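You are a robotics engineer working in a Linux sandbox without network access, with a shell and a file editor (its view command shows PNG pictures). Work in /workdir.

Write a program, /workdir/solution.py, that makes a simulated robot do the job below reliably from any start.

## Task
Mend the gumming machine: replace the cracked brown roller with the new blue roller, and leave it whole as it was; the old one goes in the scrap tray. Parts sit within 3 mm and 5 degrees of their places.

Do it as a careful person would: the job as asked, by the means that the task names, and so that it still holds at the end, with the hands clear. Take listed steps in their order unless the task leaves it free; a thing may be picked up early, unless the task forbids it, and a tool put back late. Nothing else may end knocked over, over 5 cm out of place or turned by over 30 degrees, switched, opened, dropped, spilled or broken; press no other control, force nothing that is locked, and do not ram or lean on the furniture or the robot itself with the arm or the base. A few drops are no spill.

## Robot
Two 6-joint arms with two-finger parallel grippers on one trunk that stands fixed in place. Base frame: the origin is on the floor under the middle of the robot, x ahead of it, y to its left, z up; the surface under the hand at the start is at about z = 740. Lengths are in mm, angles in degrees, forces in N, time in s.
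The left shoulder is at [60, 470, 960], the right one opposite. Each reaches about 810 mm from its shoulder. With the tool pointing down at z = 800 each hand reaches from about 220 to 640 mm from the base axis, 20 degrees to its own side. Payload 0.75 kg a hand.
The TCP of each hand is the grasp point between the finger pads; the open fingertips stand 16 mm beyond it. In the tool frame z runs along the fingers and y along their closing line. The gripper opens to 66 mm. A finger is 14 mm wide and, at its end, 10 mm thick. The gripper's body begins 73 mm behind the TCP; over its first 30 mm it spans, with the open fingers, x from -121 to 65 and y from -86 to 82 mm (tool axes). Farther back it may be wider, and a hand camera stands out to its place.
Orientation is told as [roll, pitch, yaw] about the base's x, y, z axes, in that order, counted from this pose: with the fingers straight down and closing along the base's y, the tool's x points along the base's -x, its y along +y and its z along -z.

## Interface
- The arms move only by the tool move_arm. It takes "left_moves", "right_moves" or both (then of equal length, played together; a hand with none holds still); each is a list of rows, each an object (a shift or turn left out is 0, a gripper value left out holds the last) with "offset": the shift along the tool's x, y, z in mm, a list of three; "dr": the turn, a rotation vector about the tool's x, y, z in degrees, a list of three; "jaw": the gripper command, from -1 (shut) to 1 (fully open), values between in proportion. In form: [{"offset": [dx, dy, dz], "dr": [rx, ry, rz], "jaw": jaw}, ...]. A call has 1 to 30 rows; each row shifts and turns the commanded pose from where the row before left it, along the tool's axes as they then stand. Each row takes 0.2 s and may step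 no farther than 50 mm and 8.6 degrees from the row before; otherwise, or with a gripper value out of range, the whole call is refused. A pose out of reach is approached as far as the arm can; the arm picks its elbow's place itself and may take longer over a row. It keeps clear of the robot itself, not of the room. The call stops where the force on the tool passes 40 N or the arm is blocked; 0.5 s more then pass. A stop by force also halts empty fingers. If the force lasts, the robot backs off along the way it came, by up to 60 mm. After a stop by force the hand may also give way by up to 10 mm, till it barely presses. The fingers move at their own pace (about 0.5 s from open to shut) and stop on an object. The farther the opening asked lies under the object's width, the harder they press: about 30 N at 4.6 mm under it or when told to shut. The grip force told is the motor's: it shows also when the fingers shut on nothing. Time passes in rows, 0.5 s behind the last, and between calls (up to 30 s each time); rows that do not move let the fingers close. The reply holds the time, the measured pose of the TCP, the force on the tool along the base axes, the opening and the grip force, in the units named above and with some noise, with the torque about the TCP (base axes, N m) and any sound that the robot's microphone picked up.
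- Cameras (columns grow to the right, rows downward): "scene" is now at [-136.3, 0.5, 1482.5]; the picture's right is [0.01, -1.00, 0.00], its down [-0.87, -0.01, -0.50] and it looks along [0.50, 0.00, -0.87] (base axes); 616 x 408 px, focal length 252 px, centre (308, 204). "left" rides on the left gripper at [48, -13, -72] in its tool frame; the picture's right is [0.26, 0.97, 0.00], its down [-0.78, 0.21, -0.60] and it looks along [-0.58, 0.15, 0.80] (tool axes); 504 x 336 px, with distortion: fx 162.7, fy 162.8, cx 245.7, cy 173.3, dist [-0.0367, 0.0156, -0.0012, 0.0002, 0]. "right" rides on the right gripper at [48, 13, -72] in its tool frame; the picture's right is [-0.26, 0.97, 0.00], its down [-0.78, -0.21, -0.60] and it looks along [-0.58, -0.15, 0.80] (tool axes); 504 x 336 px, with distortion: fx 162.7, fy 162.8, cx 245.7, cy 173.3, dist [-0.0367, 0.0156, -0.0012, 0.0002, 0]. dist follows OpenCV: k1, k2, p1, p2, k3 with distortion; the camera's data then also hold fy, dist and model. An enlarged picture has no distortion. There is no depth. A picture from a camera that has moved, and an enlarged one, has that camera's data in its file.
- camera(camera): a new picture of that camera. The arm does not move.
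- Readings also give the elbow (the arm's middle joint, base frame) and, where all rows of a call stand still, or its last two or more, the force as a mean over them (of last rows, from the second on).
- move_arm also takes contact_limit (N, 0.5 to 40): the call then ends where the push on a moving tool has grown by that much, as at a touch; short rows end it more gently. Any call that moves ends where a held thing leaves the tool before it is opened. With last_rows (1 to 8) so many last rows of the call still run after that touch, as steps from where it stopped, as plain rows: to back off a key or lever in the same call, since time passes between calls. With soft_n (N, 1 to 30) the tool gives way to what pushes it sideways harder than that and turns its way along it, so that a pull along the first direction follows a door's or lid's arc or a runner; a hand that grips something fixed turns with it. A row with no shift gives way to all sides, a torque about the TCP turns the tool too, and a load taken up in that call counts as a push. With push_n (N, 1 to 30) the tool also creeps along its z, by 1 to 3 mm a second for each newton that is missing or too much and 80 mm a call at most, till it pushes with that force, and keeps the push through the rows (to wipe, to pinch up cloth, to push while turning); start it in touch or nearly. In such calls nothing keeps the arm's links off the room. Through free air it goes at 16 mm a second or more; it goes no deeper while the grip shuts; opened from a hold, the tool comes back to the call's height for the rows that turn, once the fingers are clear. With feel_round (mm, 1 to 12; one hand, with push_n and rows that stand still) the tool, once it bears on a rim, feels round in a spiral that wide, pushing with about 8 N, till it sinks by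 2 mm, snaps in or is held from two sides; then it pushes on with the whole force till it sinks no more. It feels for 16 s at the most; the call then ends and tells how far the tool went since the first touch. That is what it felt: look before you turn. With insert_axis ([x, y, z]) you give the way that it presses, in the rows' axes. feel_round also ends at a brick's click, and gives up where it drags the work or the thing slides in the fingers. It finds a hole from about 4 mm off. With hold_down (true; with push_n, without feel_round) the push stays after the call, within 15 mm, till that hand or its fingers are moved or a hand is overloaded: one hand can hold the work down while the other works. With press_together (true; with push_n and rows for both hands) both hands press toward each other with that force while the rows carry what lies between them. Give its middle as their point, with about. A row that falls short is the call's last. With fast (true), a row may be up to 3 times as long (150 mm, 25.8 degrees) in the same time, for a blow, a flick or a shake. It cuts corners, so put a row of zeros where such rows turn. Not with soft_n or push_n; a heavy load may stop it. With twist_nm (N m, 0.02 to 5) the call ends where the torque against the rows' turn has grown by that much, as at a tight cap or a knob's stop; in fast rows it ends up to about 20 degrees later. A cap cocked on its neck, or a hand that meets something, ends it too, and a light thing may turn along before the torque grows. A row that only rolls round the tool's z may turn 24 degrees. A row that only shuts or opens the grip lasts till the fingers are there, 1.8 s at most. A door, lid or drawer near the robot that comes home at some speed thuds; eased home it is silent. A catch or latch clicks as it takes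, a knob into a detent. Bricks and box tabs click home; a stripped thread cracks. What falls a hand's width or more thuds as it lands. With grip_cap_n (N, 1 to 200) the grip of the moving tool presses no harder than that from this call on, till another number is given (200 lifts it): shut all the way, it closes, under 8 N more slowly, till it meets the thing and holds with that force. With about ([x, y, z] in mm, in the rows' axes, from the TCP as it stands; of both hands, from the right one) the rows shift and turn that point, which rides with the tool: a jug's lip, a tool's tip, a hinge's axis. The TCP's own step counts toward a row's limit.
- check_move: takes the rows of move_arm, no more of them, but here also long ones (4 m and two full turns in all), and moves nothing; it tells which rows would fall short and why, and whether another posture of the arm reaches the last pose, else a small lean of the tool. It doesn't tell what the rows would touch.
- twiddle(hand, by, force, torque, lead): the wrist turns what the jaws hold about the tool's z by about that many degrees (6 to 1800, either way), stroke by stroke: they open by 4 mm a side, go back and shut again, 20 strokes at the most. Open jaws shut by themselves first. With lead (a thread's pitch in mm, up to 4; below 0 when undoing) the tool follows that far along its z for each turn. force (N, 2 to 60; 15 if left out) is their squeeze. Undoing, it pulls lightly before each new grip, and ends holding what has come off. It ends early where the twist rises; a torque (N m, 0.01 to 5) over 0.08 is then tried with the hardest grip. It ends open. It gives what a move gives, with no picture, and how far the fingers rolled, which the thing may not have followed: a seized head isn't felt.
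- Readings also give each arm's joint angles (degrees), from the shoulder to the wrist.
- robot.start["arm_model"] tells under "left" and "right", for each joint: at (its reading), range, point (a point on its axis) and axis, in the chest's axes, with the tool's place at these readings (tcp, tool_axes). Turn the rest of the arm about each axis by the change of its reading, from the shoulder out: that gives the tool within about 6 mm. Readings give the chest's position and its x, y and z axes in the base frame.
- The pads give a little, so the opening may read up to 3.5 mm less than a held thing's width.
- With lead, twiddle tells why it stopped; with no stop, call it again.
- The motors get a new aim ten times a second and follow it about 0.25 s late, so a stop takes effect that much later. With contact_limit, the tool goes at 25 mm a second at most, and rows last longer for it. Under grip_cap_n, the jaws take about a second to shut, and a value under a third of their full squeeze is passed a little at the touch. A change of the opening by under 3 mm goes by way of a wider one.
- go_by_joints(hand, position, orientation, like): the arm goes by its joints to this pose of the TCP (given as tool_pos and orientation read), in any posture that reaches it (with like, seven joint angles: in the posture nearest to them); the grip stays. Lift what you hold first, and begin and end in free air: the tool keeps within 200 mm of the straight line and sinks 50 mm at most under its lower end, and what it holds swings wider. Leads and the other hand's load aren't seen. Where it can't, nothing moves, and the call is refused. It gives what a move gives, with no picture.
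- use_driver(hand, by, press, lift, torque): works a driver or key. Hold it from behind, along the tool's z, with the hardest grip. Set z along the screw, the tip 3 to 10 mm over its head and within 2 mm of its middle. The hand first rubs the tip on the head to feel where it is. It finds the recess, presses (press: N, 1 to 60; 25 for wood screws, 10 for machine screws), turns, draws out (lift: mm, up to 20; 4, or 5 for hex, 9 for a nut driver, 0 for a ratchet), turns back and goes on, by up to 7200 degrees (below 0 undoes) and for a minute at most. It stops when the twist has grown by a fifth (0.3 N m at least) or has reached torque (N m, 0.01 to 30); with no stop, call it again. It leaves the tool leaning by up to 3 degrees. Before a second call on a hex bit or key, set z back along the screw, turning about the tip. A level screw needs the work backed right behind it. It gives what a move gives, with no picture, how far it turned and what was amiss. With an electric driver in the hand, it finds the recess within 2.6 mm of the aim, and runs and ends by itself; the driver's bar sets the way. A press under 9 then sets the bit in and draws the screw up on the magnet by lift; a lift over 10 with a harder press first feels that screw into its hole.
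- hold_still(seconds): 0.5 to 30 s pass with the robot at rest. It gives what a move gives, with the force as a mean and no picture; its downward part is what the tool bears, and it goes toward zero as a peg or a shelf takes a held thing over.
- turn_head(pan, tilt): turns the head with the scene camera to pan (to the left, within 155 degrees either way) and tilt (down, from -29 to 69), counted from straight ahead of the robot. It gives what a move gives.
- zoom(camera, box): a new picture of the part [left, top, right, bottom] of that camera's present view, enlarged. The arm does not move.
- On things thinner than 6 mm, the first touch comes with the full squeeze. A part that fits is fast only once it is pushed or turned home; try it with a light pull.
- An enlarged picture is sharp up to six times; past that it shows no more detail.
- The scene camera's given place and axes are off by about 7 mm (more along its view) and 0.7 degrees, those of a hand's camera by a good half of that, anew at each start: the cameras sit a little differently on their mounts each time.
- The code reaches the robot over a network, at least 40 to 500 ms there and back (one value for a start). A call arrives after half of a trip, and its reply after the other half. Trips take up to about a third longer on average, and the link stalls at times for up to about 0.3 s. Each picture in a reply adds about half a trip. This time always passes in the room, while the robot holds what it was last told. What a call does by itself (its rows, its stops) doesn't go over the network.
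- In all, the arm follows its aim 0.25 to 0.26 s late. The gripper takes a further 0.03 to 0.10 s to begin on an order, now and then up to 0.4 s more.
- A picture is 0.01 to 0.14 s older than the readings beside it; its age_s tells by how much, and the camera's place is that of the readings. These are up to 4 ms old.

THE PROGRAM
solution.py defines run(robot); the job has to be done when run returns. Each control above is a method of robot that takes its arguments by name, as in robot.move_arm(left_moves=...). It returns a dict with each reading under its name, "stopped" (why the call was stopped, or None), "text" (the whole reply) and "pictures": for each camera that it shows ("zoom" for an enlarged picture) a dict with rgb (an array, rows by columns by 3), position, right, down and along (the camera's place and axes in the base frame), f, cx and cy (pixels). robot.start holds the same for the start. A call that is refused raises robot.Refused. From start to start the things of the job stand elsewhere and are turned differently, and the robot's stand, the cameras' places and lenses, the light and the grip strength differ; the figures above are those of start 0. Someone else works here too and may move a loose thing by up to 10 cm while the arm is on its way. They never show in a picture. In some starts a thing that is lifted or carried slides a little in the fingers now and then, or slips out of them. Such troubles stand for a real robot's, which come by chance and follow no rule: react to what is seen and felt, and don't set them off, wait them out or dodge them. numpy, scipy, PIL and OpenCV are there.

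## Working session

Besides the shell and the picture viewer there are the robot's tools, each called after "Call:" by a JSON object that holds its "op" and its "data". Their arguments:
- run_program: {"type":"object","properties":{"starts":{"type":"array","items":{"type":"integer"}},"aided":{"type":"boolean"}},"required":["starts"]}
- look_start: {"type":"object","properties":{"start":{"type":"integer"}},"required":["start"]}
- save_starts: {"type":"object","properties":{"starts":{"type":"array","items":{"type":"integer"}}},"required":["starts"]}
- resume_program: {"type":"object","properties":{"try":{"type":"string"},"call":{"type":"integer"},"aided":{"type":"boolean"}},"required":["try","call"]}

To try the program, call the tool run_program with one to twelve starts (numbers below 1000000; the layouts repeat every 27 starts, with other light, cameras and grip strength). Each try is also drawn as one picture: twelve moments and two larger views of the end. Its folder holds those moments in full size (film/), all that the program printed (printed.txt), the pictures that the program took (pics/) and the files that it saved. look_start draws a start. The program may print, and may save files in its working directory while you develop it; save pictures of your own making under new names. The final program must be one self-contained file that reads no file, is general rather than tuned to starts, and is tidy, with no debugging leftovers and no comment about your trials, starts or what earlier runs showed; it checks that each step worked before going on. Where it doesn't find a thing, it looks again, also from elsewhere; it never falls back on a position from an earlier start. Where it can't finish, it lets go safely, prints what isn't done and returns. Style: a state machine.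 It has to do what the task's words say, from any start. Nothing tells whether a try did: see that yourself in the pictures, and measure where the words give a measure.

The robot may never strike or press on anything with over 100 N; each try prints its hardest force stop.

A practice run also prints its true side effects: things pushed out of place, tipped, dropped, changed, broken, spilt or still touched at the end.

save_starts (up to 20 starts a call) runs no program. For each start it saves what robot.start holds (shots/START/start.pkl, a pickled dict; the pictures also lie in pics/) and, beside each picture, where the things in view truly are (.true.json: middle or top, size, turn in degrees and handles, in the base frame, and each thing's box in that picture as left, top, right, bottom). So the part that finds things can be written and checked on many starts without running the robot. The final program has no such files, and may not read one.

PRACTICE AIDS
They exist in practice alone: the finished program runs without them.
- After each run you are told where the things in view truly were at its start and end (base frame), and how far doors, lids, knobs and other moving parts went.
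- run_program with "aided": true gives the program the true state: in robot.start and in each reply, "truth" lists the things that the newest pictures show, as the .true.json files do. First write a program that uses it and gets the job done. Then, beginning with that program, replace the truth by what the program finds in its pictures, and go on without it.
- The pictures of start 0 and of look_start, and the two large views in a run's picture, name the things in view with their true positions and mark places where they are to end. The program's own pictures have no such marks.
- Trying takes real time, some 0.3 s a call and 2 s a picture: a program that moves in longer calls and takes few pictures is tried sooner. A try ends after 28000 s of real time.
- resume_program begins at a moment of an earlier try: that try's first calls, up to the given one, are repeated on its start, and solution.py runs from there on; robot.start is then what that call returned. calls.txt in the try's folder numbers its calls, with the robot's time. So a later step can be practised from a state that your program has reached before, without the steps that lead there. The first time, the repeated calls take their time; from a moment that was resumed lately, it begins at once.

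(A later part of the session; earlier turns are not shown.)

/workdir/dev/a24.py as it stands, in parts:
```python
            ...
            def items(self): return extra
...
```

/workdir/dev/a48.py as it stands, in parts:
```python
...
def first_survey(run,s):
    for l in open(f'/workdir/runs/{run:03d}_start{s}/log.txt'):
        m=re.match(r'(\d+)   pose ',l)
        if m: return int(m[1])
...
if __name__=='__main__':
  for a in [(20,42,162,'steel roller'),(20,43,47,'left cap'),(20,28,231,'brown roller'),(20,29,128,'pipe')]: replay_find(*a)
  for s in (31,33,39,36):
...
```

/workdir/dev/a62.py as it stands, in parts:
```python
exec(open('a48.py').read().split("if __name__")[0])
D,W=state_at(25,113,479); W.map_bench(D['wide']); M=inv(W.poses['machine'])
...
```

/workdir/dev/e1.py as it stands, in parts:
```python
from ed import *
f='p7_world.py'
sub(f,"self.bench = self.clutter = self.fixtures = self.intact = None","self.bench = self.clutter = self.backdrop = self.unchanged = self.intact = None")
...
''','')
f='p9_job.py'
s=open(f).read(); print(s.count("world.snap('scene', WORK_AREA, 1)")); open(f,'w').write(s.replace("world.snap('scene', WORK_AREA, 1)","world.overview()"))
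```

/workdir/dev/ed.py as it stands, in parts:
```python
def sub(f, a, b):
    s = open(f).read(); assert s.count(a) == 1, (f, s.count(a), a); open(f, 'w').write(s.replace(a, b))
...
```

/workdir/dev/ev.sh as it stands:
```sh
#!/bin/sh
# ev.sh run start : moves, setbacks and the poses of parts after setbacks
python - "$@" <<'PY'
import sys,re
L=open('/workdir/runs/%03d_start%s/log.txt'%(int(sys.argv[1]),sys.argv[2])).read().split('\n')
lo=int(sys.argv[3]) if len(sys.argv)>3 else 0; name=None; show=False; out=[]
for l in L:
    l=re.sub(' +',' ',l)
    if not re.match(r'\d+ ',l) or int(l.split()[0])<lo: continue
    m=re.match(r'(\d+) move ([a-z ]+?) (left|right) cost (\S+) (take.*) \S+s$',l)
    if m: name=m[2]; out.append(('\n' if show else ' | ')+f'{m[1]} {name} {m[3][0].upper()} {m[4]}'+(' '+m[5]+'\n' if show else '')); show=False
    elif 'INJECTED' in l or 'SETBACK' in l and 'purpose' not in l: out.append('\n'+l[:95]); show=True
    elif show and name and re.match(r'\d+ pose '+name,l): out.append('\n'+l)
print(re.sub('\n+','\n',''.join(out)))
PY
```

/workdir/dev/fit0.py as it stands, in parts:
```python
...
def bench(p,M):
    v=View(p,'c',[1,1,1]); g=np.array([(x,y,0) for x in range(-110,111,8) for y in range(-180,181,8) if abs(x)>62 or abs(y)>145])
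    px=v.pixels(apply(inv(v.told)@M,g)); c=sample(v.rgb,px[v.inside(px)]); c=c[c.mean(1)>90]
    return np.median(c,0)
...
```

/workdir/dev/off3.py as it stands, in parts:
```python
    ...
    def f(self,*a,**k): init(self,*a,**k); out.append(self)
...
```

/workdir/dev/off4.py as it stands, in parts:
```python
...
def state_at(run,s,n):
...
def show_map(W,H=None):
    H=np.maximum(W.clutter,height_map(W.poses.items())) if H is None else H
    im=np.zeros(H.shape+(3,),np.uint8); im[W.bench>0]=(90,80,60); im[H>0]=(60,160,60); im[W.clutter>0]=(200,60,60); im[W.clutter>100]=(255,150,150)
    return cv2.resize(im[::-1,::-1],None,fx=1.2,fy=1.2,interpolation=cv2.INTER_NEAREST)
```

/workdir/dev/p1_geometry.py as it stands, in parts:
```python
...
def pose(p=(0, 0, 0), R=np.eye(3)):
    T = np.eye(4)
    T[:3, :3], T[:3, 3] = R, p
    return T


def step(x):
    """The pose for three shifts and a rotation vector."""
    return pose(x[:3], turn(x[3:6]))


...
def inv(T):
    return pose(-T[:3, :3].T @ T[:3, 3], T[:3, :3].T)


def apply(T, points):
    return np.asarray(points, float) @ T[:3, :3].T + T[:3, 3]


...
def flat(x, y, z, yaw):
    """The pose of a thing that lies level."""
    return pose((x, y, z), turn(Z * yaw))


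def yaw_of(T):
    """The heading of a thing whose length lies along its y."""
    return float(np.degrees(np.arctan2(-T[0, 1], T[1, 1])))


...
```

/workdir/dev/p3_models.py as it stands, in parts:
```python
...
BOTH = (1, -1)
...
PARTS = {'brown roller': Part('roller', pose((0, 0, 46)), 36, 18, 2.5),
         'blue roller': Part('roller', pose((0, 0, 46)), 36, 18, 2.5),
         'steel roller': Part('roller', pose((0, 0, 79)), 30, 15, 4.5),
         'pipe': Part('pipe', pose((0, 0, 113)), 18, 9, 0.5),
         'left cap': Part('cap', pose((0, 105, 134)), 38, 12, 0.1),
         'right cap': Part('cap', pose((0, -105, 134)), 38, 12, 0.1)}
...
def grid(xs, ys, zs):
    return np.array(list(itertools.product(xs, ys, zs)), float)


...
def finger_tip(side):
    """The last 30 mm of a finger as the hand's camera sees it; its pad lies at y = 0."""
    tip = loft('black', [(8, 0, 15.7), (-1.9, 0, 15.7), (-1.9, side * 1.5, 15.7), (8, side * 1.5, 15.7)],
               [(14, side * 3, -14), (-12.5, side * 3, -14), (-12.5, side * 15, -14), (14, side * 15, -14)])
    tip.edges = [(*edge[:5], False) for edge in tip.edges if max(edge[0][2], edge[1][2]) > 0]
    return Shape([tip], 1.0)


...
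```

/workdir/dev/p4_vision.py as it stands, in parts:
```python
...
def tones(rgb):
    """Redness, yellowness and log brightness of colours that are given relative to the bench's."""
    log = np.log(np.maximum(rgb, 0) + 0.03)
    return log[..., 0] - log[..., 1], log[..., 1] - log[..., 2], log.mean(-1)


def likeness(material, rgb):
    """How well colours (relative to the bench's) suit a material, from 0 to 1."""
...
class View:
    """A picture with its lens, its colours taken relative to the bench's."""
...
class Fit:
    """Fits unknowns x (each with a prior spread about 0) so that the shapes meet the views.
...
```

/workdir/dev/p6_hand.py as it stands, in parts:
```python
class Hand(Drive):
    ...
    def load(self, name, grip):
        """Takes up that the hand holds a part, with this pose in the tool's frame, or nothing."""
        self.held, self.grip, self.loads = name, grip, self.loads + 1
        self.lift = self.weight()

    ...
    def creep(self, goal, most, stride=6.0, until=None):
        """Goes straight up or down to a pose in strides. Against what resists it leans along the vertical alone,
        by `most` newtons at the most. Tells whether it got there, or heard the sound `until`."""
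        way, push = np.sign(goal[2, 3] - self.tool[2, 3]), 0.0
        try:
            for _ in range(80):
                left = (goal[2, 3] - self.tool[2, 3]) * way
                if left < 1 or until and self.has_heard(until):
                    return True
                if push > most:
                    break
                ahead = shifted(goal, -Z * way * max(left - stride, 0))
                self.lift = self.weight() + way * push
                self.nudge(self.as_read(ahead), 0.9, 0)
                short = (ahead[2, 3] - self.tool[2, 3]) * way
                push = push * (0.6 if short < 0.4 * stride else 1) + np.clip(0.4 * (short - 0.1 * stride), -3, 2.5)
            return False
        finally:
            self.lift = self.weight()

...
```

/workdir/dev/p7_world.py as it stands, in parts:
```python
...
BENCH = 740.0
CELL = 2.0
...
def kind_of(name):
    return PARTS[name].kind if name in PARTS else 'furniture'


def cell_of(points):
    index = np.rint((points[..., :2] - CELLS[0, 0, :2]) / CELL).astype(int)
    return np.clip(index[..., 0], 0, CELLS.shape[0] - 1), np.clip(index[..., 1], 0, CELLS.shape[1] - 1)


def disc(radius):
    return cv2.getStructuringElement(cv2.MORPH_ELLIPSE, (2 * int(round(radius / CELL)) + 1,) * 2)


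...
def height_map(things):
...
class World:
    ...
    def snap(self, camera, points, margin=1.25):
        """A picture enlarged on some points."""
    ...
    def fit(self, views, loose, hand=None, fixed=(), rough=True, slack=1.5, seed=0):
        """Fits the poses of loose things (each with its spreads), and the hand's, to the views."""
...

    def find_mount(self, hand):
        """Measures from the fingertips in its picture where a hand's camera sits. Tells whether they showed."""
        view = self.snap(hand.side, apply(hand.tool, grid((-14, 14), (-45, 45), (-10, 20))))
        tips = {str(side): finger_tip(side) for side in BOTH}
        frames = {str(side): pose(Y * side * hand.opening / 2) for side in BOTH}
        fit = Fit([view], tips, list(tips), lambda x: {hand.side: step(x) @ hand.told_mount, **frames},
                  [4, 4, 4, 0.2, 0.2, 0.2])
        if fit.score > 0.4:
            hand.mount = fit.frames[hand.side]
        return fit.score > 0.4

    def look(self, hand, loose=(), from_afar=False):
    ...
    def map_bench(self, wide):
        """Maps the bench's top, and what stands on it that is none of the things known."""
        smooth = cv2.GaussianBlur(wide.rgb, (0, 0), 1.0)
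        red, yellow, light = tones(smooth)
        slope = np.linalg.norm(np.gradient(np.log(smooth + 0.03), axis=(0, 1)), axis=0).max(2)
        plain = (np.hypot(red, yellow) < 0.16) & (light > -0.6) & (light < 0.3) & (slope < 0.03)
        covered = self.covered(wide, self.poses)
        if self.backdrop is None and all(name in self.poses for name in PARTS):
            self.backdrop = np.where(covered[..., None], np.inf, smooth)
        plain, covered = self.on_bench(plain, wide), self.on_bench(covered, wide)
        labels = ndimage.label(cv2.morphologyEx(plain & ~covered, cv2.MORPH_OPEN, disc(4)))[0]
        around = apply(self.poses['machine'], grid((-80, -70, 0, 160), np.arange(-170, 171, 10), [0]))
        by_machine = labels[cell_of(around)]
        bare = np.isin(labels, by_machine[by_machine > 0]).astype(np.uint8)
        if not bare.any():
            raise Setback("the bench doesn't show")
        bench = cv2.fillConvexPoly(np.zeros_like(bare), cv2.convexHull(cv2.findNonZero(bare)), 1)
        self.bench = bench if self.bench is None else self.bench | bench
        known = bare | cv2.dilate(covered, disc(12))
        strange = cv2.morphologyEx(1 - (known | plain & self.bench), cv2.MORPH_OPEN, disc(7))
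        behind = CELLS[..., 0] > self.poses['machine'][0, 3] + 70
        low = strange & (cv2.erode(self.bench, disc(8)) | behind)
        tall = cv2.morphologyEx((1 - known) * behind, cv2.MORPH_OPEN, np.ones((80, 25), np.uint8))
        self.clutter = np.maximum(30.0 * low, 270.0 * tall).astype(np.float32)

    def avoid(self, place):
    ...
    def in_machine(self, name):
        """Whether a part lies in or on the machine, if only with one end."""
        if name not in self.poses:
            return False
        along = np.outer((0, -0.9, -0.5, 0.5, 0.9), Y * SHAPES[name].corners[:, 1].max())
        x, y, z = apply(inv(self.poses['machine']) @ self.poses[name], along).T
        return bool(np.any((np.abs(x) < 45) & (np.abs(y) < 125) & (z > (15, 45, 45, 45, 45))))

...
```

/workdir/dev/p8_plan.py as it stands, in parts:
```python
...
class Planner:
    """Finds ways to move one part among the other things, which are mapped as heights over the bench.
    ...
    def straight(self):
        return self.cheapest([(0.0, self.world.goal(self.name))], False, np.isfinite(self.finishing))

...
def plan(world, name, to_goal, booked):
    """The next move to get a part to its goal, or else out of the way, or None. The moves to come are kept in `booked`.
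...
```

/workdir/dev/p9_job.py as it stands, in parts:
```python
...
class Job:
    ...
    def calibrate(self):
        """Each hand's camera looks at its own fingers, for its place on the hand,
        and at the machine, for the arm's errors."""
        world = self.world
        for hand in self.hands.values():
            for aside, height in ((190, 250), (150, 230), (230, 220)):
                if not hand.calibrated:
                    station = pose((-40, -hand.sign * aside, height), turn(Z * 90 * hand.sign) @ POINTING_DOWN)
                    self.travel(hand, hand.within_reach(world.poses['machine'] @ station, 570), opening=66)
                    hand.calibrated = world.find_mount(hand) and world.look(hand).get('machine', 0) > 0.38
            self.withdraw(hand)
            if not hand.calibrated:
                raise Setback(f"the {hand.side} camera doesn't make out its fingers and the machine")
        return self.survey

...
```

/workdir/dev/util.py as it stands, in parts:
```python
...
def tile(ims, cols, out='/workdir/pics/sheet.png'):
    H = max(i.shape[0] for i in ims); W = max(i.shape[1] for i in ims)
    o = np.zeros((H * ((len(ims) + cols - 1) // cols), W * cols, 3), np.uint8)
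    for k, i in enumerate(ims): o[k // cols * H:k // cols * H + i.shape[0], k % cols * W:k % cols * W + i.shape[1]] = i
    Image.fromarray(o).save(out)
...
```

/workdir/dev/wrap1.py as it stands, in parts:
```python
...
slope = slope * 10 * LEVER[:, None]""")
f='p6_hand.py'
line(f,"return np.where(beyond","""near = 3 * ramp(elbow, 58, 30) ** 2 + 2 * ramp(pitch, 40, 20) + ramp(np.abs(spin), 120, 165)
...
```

```bash
cd /workdir/dev; cat > a65.py <<'E'
exec(open('off4.py').read())
A=pickle.load(open('/tmp/mounts0.pkl','rb'))+pickle.load(open('/tmp/mounts1.pkl','rb'))
ims=[]
for run,s,side,p,col,op,told,was in A:
    if (run,s,side) in [(25,115,'right'),(22,45,'right'),(24,96,'right'),(24,87,'right'),(22,54,'right'),(24,108,'right')]:
        view=View(p,side,col); red,yellow,light=tones(view.rgb)
        im=np.clip(view.rgb*[200,185,165],0,255).astype(np.uint8)
        b=(likeness('black',view.rgb)*255).astype(np.uint8)
        print(run,s,col,'dark light pct',np.percentile(light[light<-0.7],[5,25,50,75,90]).round(2).tolist())
        ims.append(np.hstack([im,np.dstack([b]*3)]))
cv2.imwrite('../pics/a.png',np.vstack([np.hstack(ims[i:i+2]) for i in (0,2,4)])[...,::-1])
E
python a65.py
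```

```text
24 108 [230.2 213.2 178.7] dark light pct [-2.01, -1.68, -1.47, -1.13, -0.86]
24 96 [174.8 171.8 156.2] dark light pct [-1.97, -1.64, -1.41, -1.07, -0.8]
25 115 [217.2 190.2 153.8] dark light pct [-1.94, -1.58, -1.41, -1.12, -0.87]
22 45 [196.4 185.6 169.1] dark light pct [-1.98, -1.63, -1.49, -1.17, -0.84]
22 54 [172.5 157.  136. ] dark light pct [-1.98, -1.63, -1.41, -1.12, -0.85]
24 87 [177.  154.1 126. ] dark light pct [-2.09, -1.79, -1.51, -1.2, -0.9]
```

View /workdir/pics/a.png

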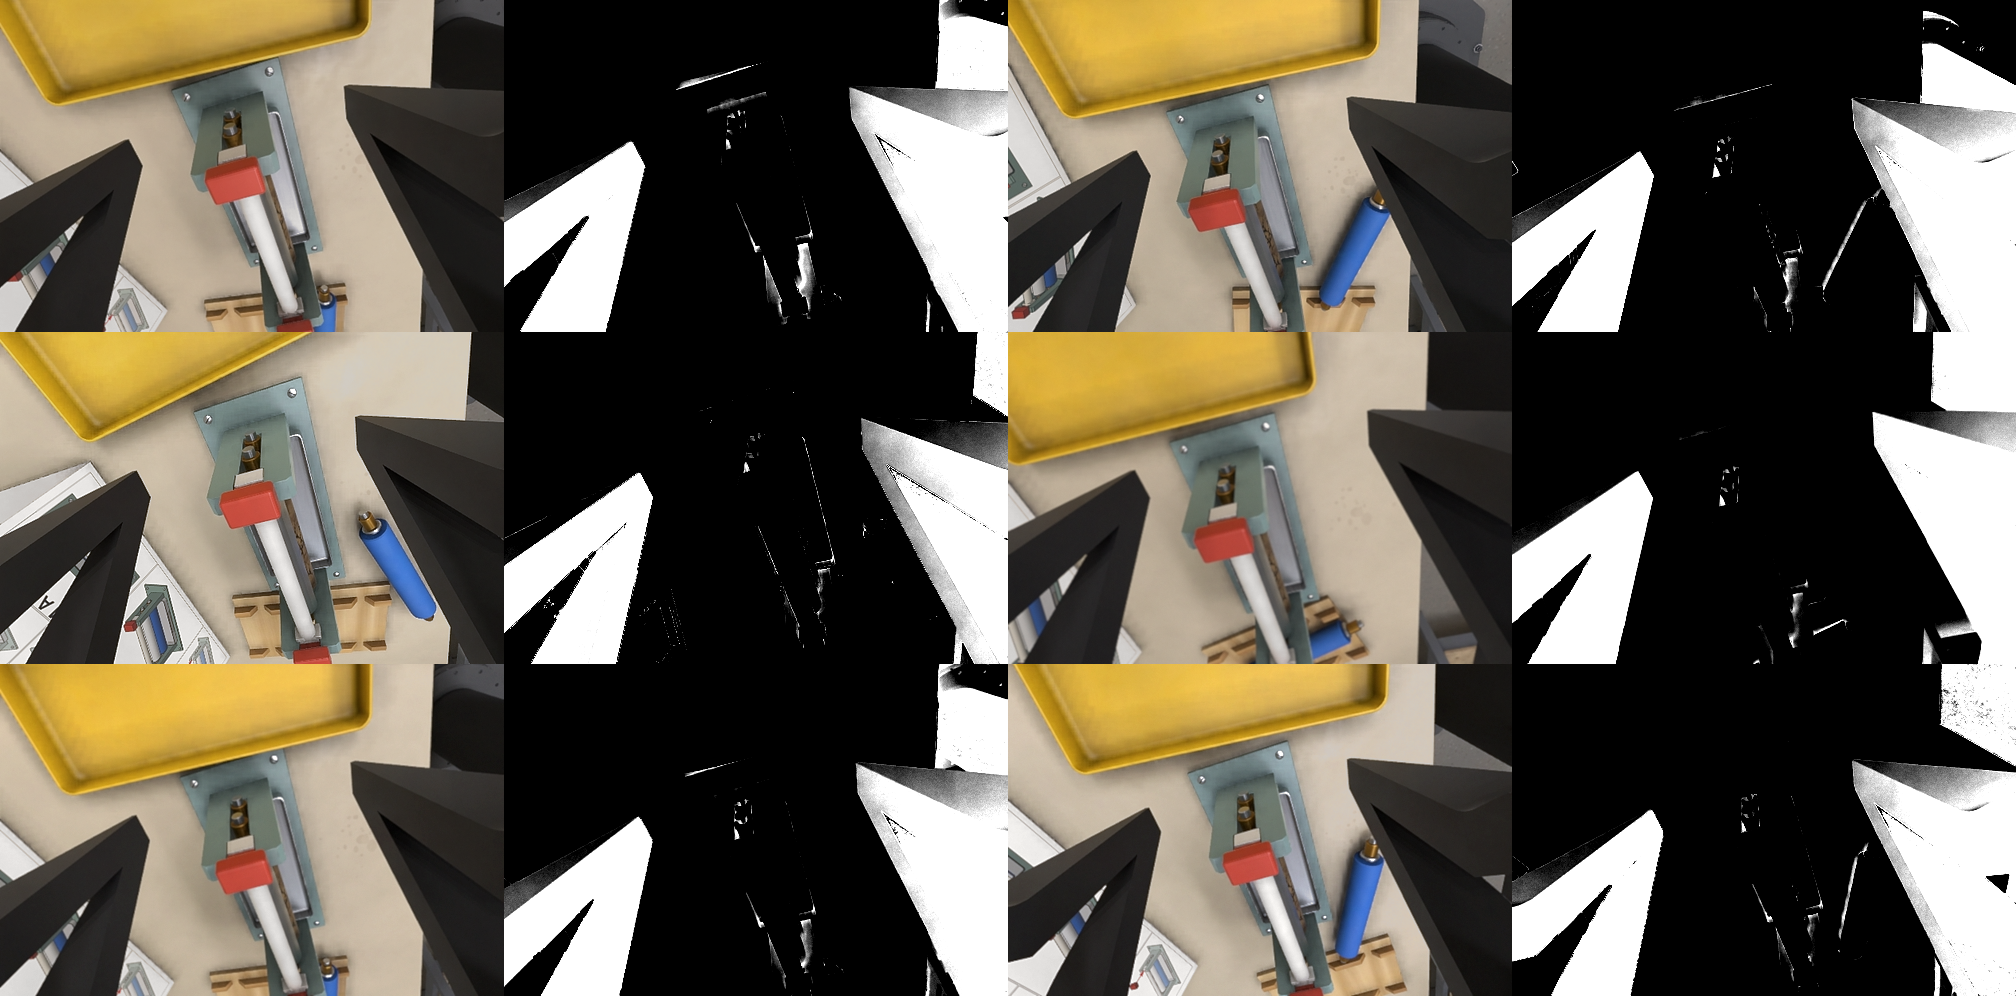

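```bash
cd /workdir/dev; cat > a64.py <<'E'
exec(open('off4.py').read())
import sys
res=[]
for run,s,side,p,col,op,told,was in pickle.load(open(f'/tmp/mounts{sys.argv[1]}.pkl','rb')):
    tips={str(k):finger_tip(k) for k in BOTH}; frames={str(k):pose(Y*k*op/2) for k in BOTH}; fits=[]
    for g in (1,.7,.6,.5,.42):
        view=View(p,side,col); view.rgb*=g
        fits.append(Fit([view],tips,list(tips),lambda x:{side:step(x)@told,**frames},[4,4,4,.2,.2,.2]))
    xs=np.array([(f.u*f.spread)[:3] for f in fits]); res.append([f.score for f in fits])
    if min(f.score for f in fits[1:])<0.85 or np.ptp(xs,axis=0).max()>0.4: print(run,s,side,' '.join('%.2f'%f.score for f in fits),*xs,flush=True)
print(np.min(res,0).round(2).tolist(),np.mean(res,0).round(2).tolist())
E
python a64.py 0 > /tmp/o0 & python a64.py 1 >/tmp/o1; wait; cat /tmp/o0 /tmp/o1
```

```text
22 28 right 0.92 0.94 0.94 0.94 0.83 [-2.7 -3.4  3.2] [-2.7 -3.3  3.2] [-2.7 -3.3  3.2] [-2.7 -3.3  3.2] [-2.6 -3.3  3.1]
22 44 right 0.85 0.88 0.89 0.89 0.84 [ 4.8  2.6 -9.5] [ 4.8  2.6 -9.5] [ 4.8  2.6 -9.5] [ 4.8  2.6 -9.5] [ 4.8  2.6 -9.5]
22 46 right 0.83 0.84 0.84 0.84 0.79 [-3.2 -2.7  5.7] [-3.2 -2.7  5.7] [-3.2 -2.7  5.7] [-3.2 -2.7  5.7] [-3.2 -2.7  5.7]
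23 59 right 0.88 0.88 0.88 0.87 0.85 [-1.7  1.4  3.7] [-1.7  1.4  3.6] [-1.7  1.4  3.6] [-1.7  1.4  3.6] [-1.7  1.4  3.6]
23 61 left 0.92 0.93 0.93 0.93 0.84 [-3.2 -1.7  0.4] [-3.2 -1.7  0.4] [-3.2 -1.7  0.4] [-3.2 -1.7  0.3] [-3.2 -1.7  0.3]
23 63 right 0.84 0.85 0.85 0.84 0.81 [-1.5  0.8 -0.1] [-1.5  0.8 -0.1] [-1.5  0.8 -0.2] [-1.5  0.8 -0.2] [-1.5  0.8 -0.2]
23 65 right 0.84 0.85 0.85 0.85 0.85 [ 5.3 -1.  -6.5] [ 5.4 -1.  -6.5] [ 5.4 -1.  -6.5] [ 5.4 -1.  -6.6] [ 5.4 -1.  -6.6]
24 108 left 0.92 0.92 0.92 0.84 0.79 [ 6.7 -0.7 -8.7] [ 6.7 -0.7 -8.7] [ 6.7 -0.7 -8.7] [ 6.7 -0.7 -8.7] [ 6.7 -0.7 -8.6]
24 70 right 0.84 0.85 0.85 0.84 0.81 [ 1.8  3.8 -0.8] [ 1.9  3.8 -0.8] [ 1.9  3.8 -0.8] [ 1.9  3.8 -0.8] [ 1.9  3.8 -0.8]
24 72 left 0.80 0.80 0.80 0.80 0.79 [-5.6  0.2  4.1] [-5.6  0.2  4.1] [-5.6  0.2  4.1] [-5.6  0.2  4.1] [-5.6  0.2  4.1]
24 72 right 0.90 0.92 0.92 0.92 0.81 [-1.4 -0.2  4. ] [-1.4 -0.2  4. ] [-1.4 -0.2  4. ] [-1.3 -0.2  3.9] [-1.3 -0.2  3.9]
24 96 right 0.62 0.84 0.84 0.84 0.83 [-0.8  4.7 -2.4] [-0.8  4.8 -2.5] [-0.8  4.8 -2.5] [-0.8  4.8 -2.5] [-0.8  4.7 -2.5]
25 111 right 0.89 0.89 0.89 0.80 0.75 [-0.4  2.7  2.7] [-0.4  2.7  2.6] [-0.4  2.7  2.6] [-0.4  2.7  2.6] [-0.4  2.7  2.6]
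25 113 right 0.78 0.80 0.79 0.73 0.71 [-3.8  0.7  6.2] [-3.8  0.7  6.1] [-3.8  0.7  6.1] [-3.8  0.7  6.1] [-3.8  0.7  6.1]
25 115 right 0.50 0.92 0.93 0.93 0.86 [-3.   0.1  5.7] [-4.2  0.2 -1.2] [-4.2  0.2 -1.2] [-4.2  0.2 -1.2] [-4.2  0.2 -1.2]
[0.5, 0.8, 0.79, 0.73, 0.71] [0.88, 0.9, 0.9, 0.89, 0.87]
22 40 right 0.81 0.86 0.86 0.85 0.84 [-5.   0.3  0.8] [-5.   0.3  0.8] [-5.   0.3  0.8] [-5.   0.3  0.8] [-5.   0.3  0.8]
22 43 right 0.81 0.82 0.82 0.80 0.76 [-6.3 -5.   6.6] [-6.3 -5.   6.6] [-6.3 -5.   6.6] [-6.3 -5.   6.6] [-6.3 -5.   6.6]
22 45 left 0.79 0.79 0.79 0.79 0.79 [-5.   3.4  2.1] [-5.   3.3  2.1] [-5.   3.3  2.1] [-5.   3.3  2.1] [-5.   3.3  2.1]
22 45 right 0.53 0.82 0.81 0.81 0.80 [-7.1 -0.1  3.5] [-7.1 -0.1  3.5] [-7.1 -0.1  3.4] [-7.1 -0.1  3.4] [-7.1 -0.1  3.4]
22 54 left 0.93 0.93 0.86 0.76 0.74 [-0.6 -1.3 -2.2] [-0.6 -1.3 -2.2] [-0.6 -1.3 -2.2] [-0.6 -1.3 -2.2] [-0.6 -1.3 -2.2]
23 56 right 0.83 0.85 0.86 0.88 0.79 [ 9.2 -0.3 -5.4] [ 9.2 -0.3 -5.5] [ 9.2 -0.3 -5.5] [ 9.2 -0.3 -5.5] [ 9.2 -0.3 -5.4]
23 58 right 0.82 0.86 0.87 0.84 0.83 [-0.5 -1.6 -2.1] [-0.5 -1.6 -2.1] [-0.5 -1.6 -2.2] [-0.5 -1.6 -2.2] [-0.5 -1.6 -2.2]
23 60 right 0.91 0.93 0.93 0.93 0.79 [-1.6 -4.9 -1.9] [-1.6 -4.9 -2. ] [-1.6 -4.9 -2. ] [-1.5 -4.9 -2. ] [-1.5 -4.9 -2. ]
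23 62 left 0.78 0.82 0.82 0.82 0.79 [-5.9  0.   4.2] [-5.9  0.   4.1] [-5.9  0.   4.1] [-5.9  0.   4.1] [-5.9  0.   4.1]
23 64 left 0.89 0.89 0.89 0.86 0.83 [ 1.2  0.  -2.3] [ 1.3  0.  -2.4] [ 1.3  0.  -2.4] [ 1.3  0.  -2.4] [ 1.3  0.  -2.4]
24 69 right 0.81 0.82 0.82 0.82 0.80 [ 0.1 -2.9 -1.1] [ 0.1 -2.9 -1.1] [ 0.1 -2.9 -1.1] [ 0.1 -2.9 -1.1] [ 0.1 -2.9 -1.1]
24 71 right 0.79 0.81 0.79 0.76 0.77 [ 2.3 -2.2 -1.6] [ 2.3 -2.2 -1.6] [ 2.3 -2.2 -1.6] [ 2.3 -2.2 -1.6] [ 2.3 -2.2 -1.6]
24 73 right 0.79 0.83 0.83 0.83 0.82 [-3.  -0.9 -0.8] [-3.  -0.9 -0.8] [-3.  -0.9 -0.8] [-3.  -0.9 -0.9] [-3.  -0.9 -0.9]
24 98 right 0.91 0.91 0.91 0.90 0.81 [-3.4 -1.4  4.9] [-3.4 -1.3  4.8] [-3.4 -1.3  4.8] [-3.4 -1.3  4.8] [-3.4 -1.3  4.8]
25 110 right 0.86 0.93 0.93 0.88 0.78 [-3.8  0.2 -2.6] [-3.8  0.2 -2.6] [-3.8  0.2 -2.6] [-3.8  0.2 -2.7] [-3.8  0.2 -2.7]
25 114 right 0.90 0.92 0.92 0.89 0.83 [1.7 4.8 0. ] [ 1.7  4.8 -0. ] [ 1.7  4.8 -0. ] [ 1.7  4.8 -0.1] [ 1.7  4.8 -0.1]
25 116 right 0.84 0.91 0.92 0.92 0.84 [ 2.4 -4.1 -5.9] [ 2.4 -4.1 -5.9] [ 2.4 -4.1 -6. ] [ 2.4 -4.1 -6. ] [ 2.4 -4.1 -6. ]
25 118 left 0.85 0.85 0.85 0.85 0.83 [-1.2  1.5 -1.1] [-1.2  1.5 -1.1] [-1.2  1.5 -1.1] [-1.1  1.5 -1.2] [-1.1  1.5 -1.2]
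25 118 right 0.93 0.94 0.94 0.84 0.78 [-3.  -2.1  3.4] [-3.  -2.1  3.4] [-3.  -2.1  3.4] [-3.  -2.1  3.3] [-3.  -2.1  3.3]
25 98 right 0.90 0.91 0.91 0.90 0.82 [-3.4 -1.4  4.9] [-3.4 -1.3  4.8] [-3.4 -1.3  4.8] [-3.4 -1.3  4.8] [-3.4 -1.3  4.8]
[0.53, 0.79, 0.79, 0.76, 0.74] [0.87, 0.9, 0.9, 0.89, 0.86]
```

```bash
cd /workdir/dev; cat > e2.py <<'E'
from ed import *
f='p7_world.py'
sub(f,'''    def find_mount(self, hand):
        """Measures from the fingertips in its picture where a hand's camera sits. Tells whether they showed."""
        view = self.snap(hand.side, apply(hand.tool, grid((-14, 14), (-45, 45), (-10, 20))))
''','''    def find_mount(self, hand, least):
        """Measures from the fingertips in its picture where a hand's camera sits.
        Tells whether more than the share `least` of their outline showed."""
        view = self.snap(hand.side, apply(hand.tool, grid((-14, 14), (-45, 45), (-10, 20))))
        view.rgb *= 0.65        # This makes the fingers' lit faces count as black too.
''')
sub(f,'''        if fit.score > 0.4:
            hand.mount = fit.frames[hand.side]
        return fit.score > 0.4
''','''        if fit.score > least:
            hand.mount = fit.frames[hand.side]
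        return fit.score > least
''')
sub(f,'''        """Maps the bench's top, and what stands on it that is none of the things known."""
''','''        """Maps the bench's top, and what stands on it that is none of the things known.
        What is large and stands behind the machine is taken for an instruction board, which leans back."""
''')
sub(f,'''        tall = cv2.morphologyEx((1 - known) * behind, cv2.MORPH_OPEN, np.ones((80, 25), np.uint8))
        self.clutter = np.maximum(30.0 * low, 270.0 * tall).astype(np.float32)
''','''        boards = cv2.morphologyEx((1 - known) * behind, cv2.MORPH_OPEN, np.ones((80, 25), np.uint8))
        boards |= cv2.morphologyEx(boards & self.bench, cv2.MORPH_CLOSE, np.ones((1, 61), np.uint8))
        slopes = boards * np.minimum(30 + 2 * CELL * np.cumsum(boards, 0), 270)
        self.clutter = np.maximum(30.0 * low, slopes).astype(np.float32)
''')
f='p9_job.py'
sub(f,"for aside, height in ((190, 250), (150, 230), (230, 220)):","for aside, height, least in ((190, 250, 0.7), (150, 230, 0.62), (230, 220, 0.55)):")
sub(f,"world.find_mount(hand) and","world.find_mount(hand, least) and")
f='p6_hand.py'
sub(f,'''                push = push * (0.6 if short < 0.4 * stride else 1) + np.clip(0.4 * (short - 0.1 * stride), -3, 2.5)
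''','''                push *= 0.6 if short < 0.4 * min(stride, left) else 1
                push += np.clip(0.4 * (short - 0.1 * stride), -3, 2.5)
''')
E
python e2.py; python - <<'E'
s=open('/workdir/dev/off4.py').read()
s=s.replace("im[W.clutter>100]=(255,150,150)","im[W.clutter>30]=(np.array([1,.6,.6])*(100+W.clutter[W.clutter>30,None]*.57)).astype(np.uint8)")
open('/workdir/dev/off4.py','w').write(s)
E
cat > a66.py <<'E'
exec(open('a48.py').read().split("if __name__")[0])
from util import tile
ims=[]
for run,s in [(25,k) for k in (109,110,111,112,113,114,115,116,117,118,125)]+[(23,k) for k in (55,65,66)]+[(24,k) for k in (67,68,69,70,72,73,108)]:
    D,W=state_at(run,s,first_survey(run,s)); W.bench=None; W.map_bench(D['wide']); mp=show_map(W)
    try:
        T=json.load(open(glob.glob(f'/workdir/shots/{s%27}/pics/*scene*.true.json')[0])); T=T if isinstance(T,list) else T['things']
        m=[t for t in T if t['name']=='steel roller'][0]['centre']; l=[t for t in T if t['name']=='leaflet'][0]
        P=apply(W.poses['machine']@flat(*(np.array(l['centre'])-m),l['yaw']+90),[(-96,-210,0),(-96,210,0),(38,210,0),(38,-210,0)])
        i,j=cell_of(P); cv2.polylines(mp,[(np.c_[639-j,329-i]*1.2).astype(np.int32)],True,(255,255,0),2)
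    except IndexError: pass
    cv2.putText(mp,str(s),(10,380),0,1,(255,255,255),2); ims.append(cv2.resize(mp,None,fx=.5,fy=.5,interpolation=cv2.INTER_AREA))
tile(ims,4)
E
python a66.py; python a62.py | grep -E "^(True|False|down)"
```

```text
False [1 0] [11  4]
down 30 wrist 30 strain 22 cruise 21 crowd 1
True [6 0] [55 25]
down 152 wrist 138 strain 84 cruise 84 crowd 12
```

View /workdir/pics/sheet.png

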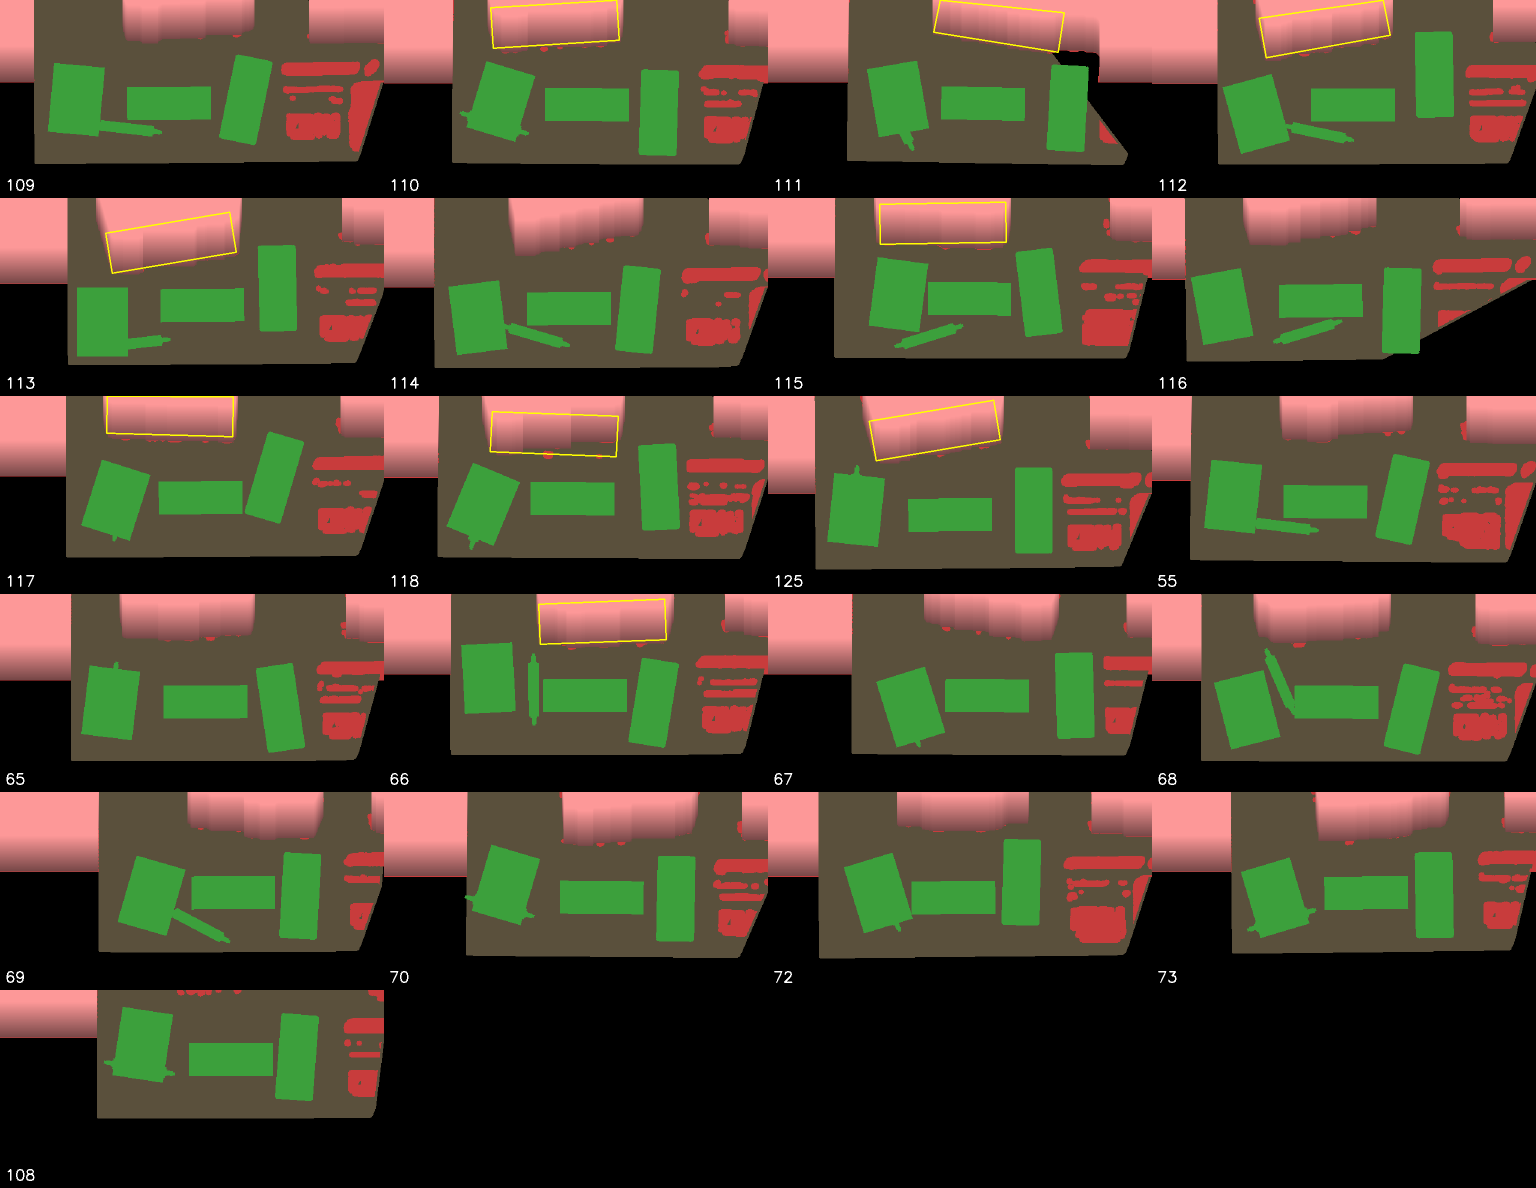

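```bash
cd /workdir/dev; cat > a67.py <<'E'
exec(open('a48.py').read().split("if __name__")[0])
import sys,time
rng=np.random.default_rng(int(sys.argv[1]))
runs=[(25,k) for k in (109,110,111,112,113,114,116,117,118,125)]+[(23,k) for k in (61,65,66)]+[(24,k) for k in (67,68,69,70,72,73,108)]
def moves(run,s):
    for l in open(f'/workdir/runs/{run:03d}_start{s}/log.txt'):
        m=re.match(r'(\d+)  move ([a-z ]+?) (left|right) cost',l)
        if m: yield int(m[1]),m[2]
def cases(run,s,count):
    for n,name in moves(run,s):
        try: D,W=state_at(run,s,n)
        except Exception as e: continue
        if W.in_machine(name) or name not in W.poses: continue
        W.map_bench(D['wide']); T0=W.poses[name]
        H=np.maximum(W.clutter,height_map([t for t in W.poses.items() if t[0]!=name])); k=0
        for _ in range(200):
            a,r=rng.uniform(0,2*np.pi),rng.uniform(50,100)
            T=flat(T0[0,3]+r*np.cos(a),T0[1,3]+r*np.sin(a),BENCH+PARTS[name].foot,yaw_of(T0))
            foot=cv2.dilate((height_map([(name,T)])>0).astype(np.uint8),disc(8))>0
            if (H[foot]>0).any() or not W.bench[foot].all(): continue
            W.poses[name]=T; yield n,name,W
            k+=1
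            if k>=count: break
if __name__=='__main__':
  tot=defaultdict(int); bad=defaultdict(int); keep=[]
  for run,s in runs[int(sys.argv[1])%2::2]:
    for n,name,W in cases(run,s,8):
        t=time.process_time(); M=inv(W.poses['machine']); T=W.poses[name]
        m=Planner(W,name,{}).straight() or plan(W,name,True,{}); tot[kind_of(name)]+=1
        if not m:
            bad[kind_of(name)]+=1; keep.append((run,s,n,name,T))
        if not m or m.name!=name: print(run,s,n,name,(M@T)[:2,3],'%.0f'%yaw_of(T),'NONE' if not m else 'first '+m.name,'%.0fs'%(time.process_time()-t),flush=True)
  print(dict(tot),dict(bad)); pickle.dump(keep,open(f'/tmp/bad{sys.argv[1]}.pkl','wb'))
E
timeout 570 python a67.py 0 > /tmp/o0 & timeout 570 python a67.py 1 >/tmp/o1; wait; cat /tmp/o0 /tmp/o1
```

```text
25 109 492 right cap [  -1.2 -446.7] -0 NONE 1s
23 66 650 right cap [  44.5 -345.3] -0 NONE 1s
24 73 429 left cap [103.2 124.3] 1 NONE 2s
{'roller': 95, 'pipe': 88, 'cap': 152} {'cap': 3}
23 65 335 steel roller [-120.9   57.3] 0 first pipe 2s
{'roller': 94, 'pipe': 120, 'cap': 176} {}
```

```bash
cd /workdir/dev; ./ev.sh 25 117 | cut -c1-300; n=$(grep -m1 SETBACK ../runs/025_start117/log.txt | cut -d' ' -f1); awk -v n=$n '$1>=n-22 && $1<=n+8' ../runs/025_start117/log.txt | cut -c1-170 | grep -v " pose " | head -40
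```

```text
 | 18 left cap L 1.8 | 53 right cap R 2.7 | 88 pipe R 7.2
119 SETBACK something is in the way of the pipe
149 pose pipe [-126.6 -276.9 182.6] 49.5 err[-0.6 0.1 1.6 0. ] tilt 2/6
149 pipe R 10.7 take [-119.6 -283.4 190.9 139.7 -4.2 5.7] put [-170.2 20.3 17. 90.2 0.1 8.2]
 | 169 steel roller R 13.6 | 224 brown roller R 1.8 | 278 blue roller L 9.4 | 353 steel roller R 2.3 | 410 pipe R 1.7 | 465 left cap L 0.2 | 505 right cap R 1.0
97   fit [43] machine sc 0.85 ste0.79/24 bro0.90/22 res0.89/81 pip0.79/79 mac0.89/113 x [ 0.3 -0.3 -0.1  0.1 -0.2 -0. ]  1.2s
97 GRASP ('pipe', 'right')
100     creep [ -0.3 -10.3 122.2] miss [-0.3 -0.1 -1.  -0.  -0.2  0. ] lift 0.0 op 37.9
101 LIFT ('pipe', 'right')
102     creep [ -0.6   0.6 118.8] miss [-0.1  0.6 -0.2 -0.1  0.3  0.1] lift 0.5 op 16.7
103     creep [ -0.8  -0.5 121.1] miss [-0.2 -0.5 -3.7 -0.4  0.4  0.1] lift 0.3 op 16.7
104     creep [  0.1   1.  128.4] miss [ 0.6  0.9  1.2  0.3 -0.   0.1] lift 1.6 op 16.7
105     creep [ -0.6   0.7 133.6] miss [-0.   0.7 -0.7  0.1  0.3  0.1] lift 0.4 op 16.7
106     creep [  0.    0.  138.9] miss [ 0.5  0.  -0.7 -0.  -0.1  0.1] lift 0.5 op 16.7
107     creep [  0.2   0.  144.4] miss [ 0.7  0.  -0.5 -0.2  0.1  0. ] lift 0.5 op 16.7
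108 CARRY ('pipe', 'right')
111   fit [44] pipe sc 0.67 pip0.72/74 x [-0.   0.   0.   0.   0.   0.   0.1 -0.5  0.3 -0.2  0.  -0.2] err[-0.5 -1.2 -0.1 -0.3] tilt 0/1 0.6s
112   fit [45] tray sc 0.72 tra0.74/53 x [-0.   0.  -0.2] err[-0.5 -1.5 -0.3] 0.1s
112   fit [46] rest sc 0.71 res0.72/159 x [ 0. -0. -0.] err[ -0.5  -0.2 -10.   -0.2] 0.3s
112   fit [47] blue roller sc 0.61 blu0.68/16 bra0.59/6 x [ 0.  -0.2 -0. ] err[-0.6  0.1 -0.1 -0.3] 0.1s
112   fit [48] left cap sc 0.58 lef0.67/11 x [-0.3 -0.  -0. ] err[-1.1 -0.   0.  -0.4] 0.1s
112   fit [49] right cap sc 0.65 rig0.74/15 x [-0.1 -0.1 -0. ] err[-0.5 -0.4  0.   0.5] 0.1s
112 LAY ('pipe', 'right')
114     nudge [ -81.1 -313.7   29.4] miss [-1.1  1.2  0.3  0.3  0.  -0. ] lift 0.5 op 16.7
115     creep [ -79.2 -314.2   24.2] miss [ 0.8  0.7  1.   0.2 -0.5 -0.1] lift 0.5 op 16.7
116     creep [ -78.2 -314.1   20.1] miss [ 1.7  0.7  1.9  0.2 -0.8 -0.2] lift 0.4 op 16.7
117     creep [ -77.9 -314.3   18.9] miss [ 2.   0.6  4.   0.1 -0.9 -0.2] lift -0.1 op 16.7
118     creep [ -77.9 -314.3   18.8] miss [ 2.   0.6  3.9  0.2 -0.8 -0.2] lift -1.4 op 16.7
119     creep [ -77.9 -314.2   18.7] miss [ 2.   0.7  3.8  0.2 -0.8 -0.1] lift -2.8 op 16.7
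119 SETBACK something is in the way of the pipe
119 RECOVER ('pipe', 'right')
122     creep [ -77.1 -313.4   26.7] miss [ 1.   0.6  1.6  0.2 -0.4  0.1] lift 0.5 op 16.7
123     creep [ -76.5 -313.4   34.4] miss [ 1.5  0.6  1.8  0.2 -0.6  0.3] lift -0.4 op 16.7
124     creep [ -77.1 -313.9   41.5] miss [ 1.   0.1  1.   0.2 -0.6  0.1] lift -1.0 op 16.7
125     creep [ -77.2 -313.8   49.1] miss [ 0.8  0.2  1.6  0.2 -0.7  0. ] lift -1.0 op 16.7
126     creep [ -78.1 -314.2   55. ] miss [-0.1 -0.2 -0.1  0.1 -0.7  0.1] lift -1.3 op 16.7
127     creep [ -78.5 -314.1   62.1] miss [-0.4 -0.1  1.1  0.1 -0.7 -0.1] lift -0.8 op 16.7
```

```bash
cd /workdir/dev; cat > a68.py <<'E'
exec(open('a48.py').read().split("if __name__")[0])
from util import tile
ims=[]
for run,s in [(25,k) for k in (109,110,111,112,113,114,115,116,117,118,125)]+[(23,k) for k in (55,65)]+[(24,k) for k in (69,96)]:
    D,W=state_at(run,s,first_survey(run,s)); wide=D['wide']
    smooth=cv2.GaussianBlur(wide.rgb,(0,0),1.0); red,yellow,light=tones(smooth)
    v=np.clip(128+(red+yellow)*700,0,255).astype(np.uint8)
    im=cv2.applyColorMap(v,cv2.COLORMAP_JET)[...,::-1][100:320].copy()
    cv2.putText(im,str(s)+' '+str(W.colour['scene'].round()),(10,210),0,.6,(255,255,255),2); ims.append(im)
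tile(ims,3)
E
python a68.py
```

```text
(no output)
```

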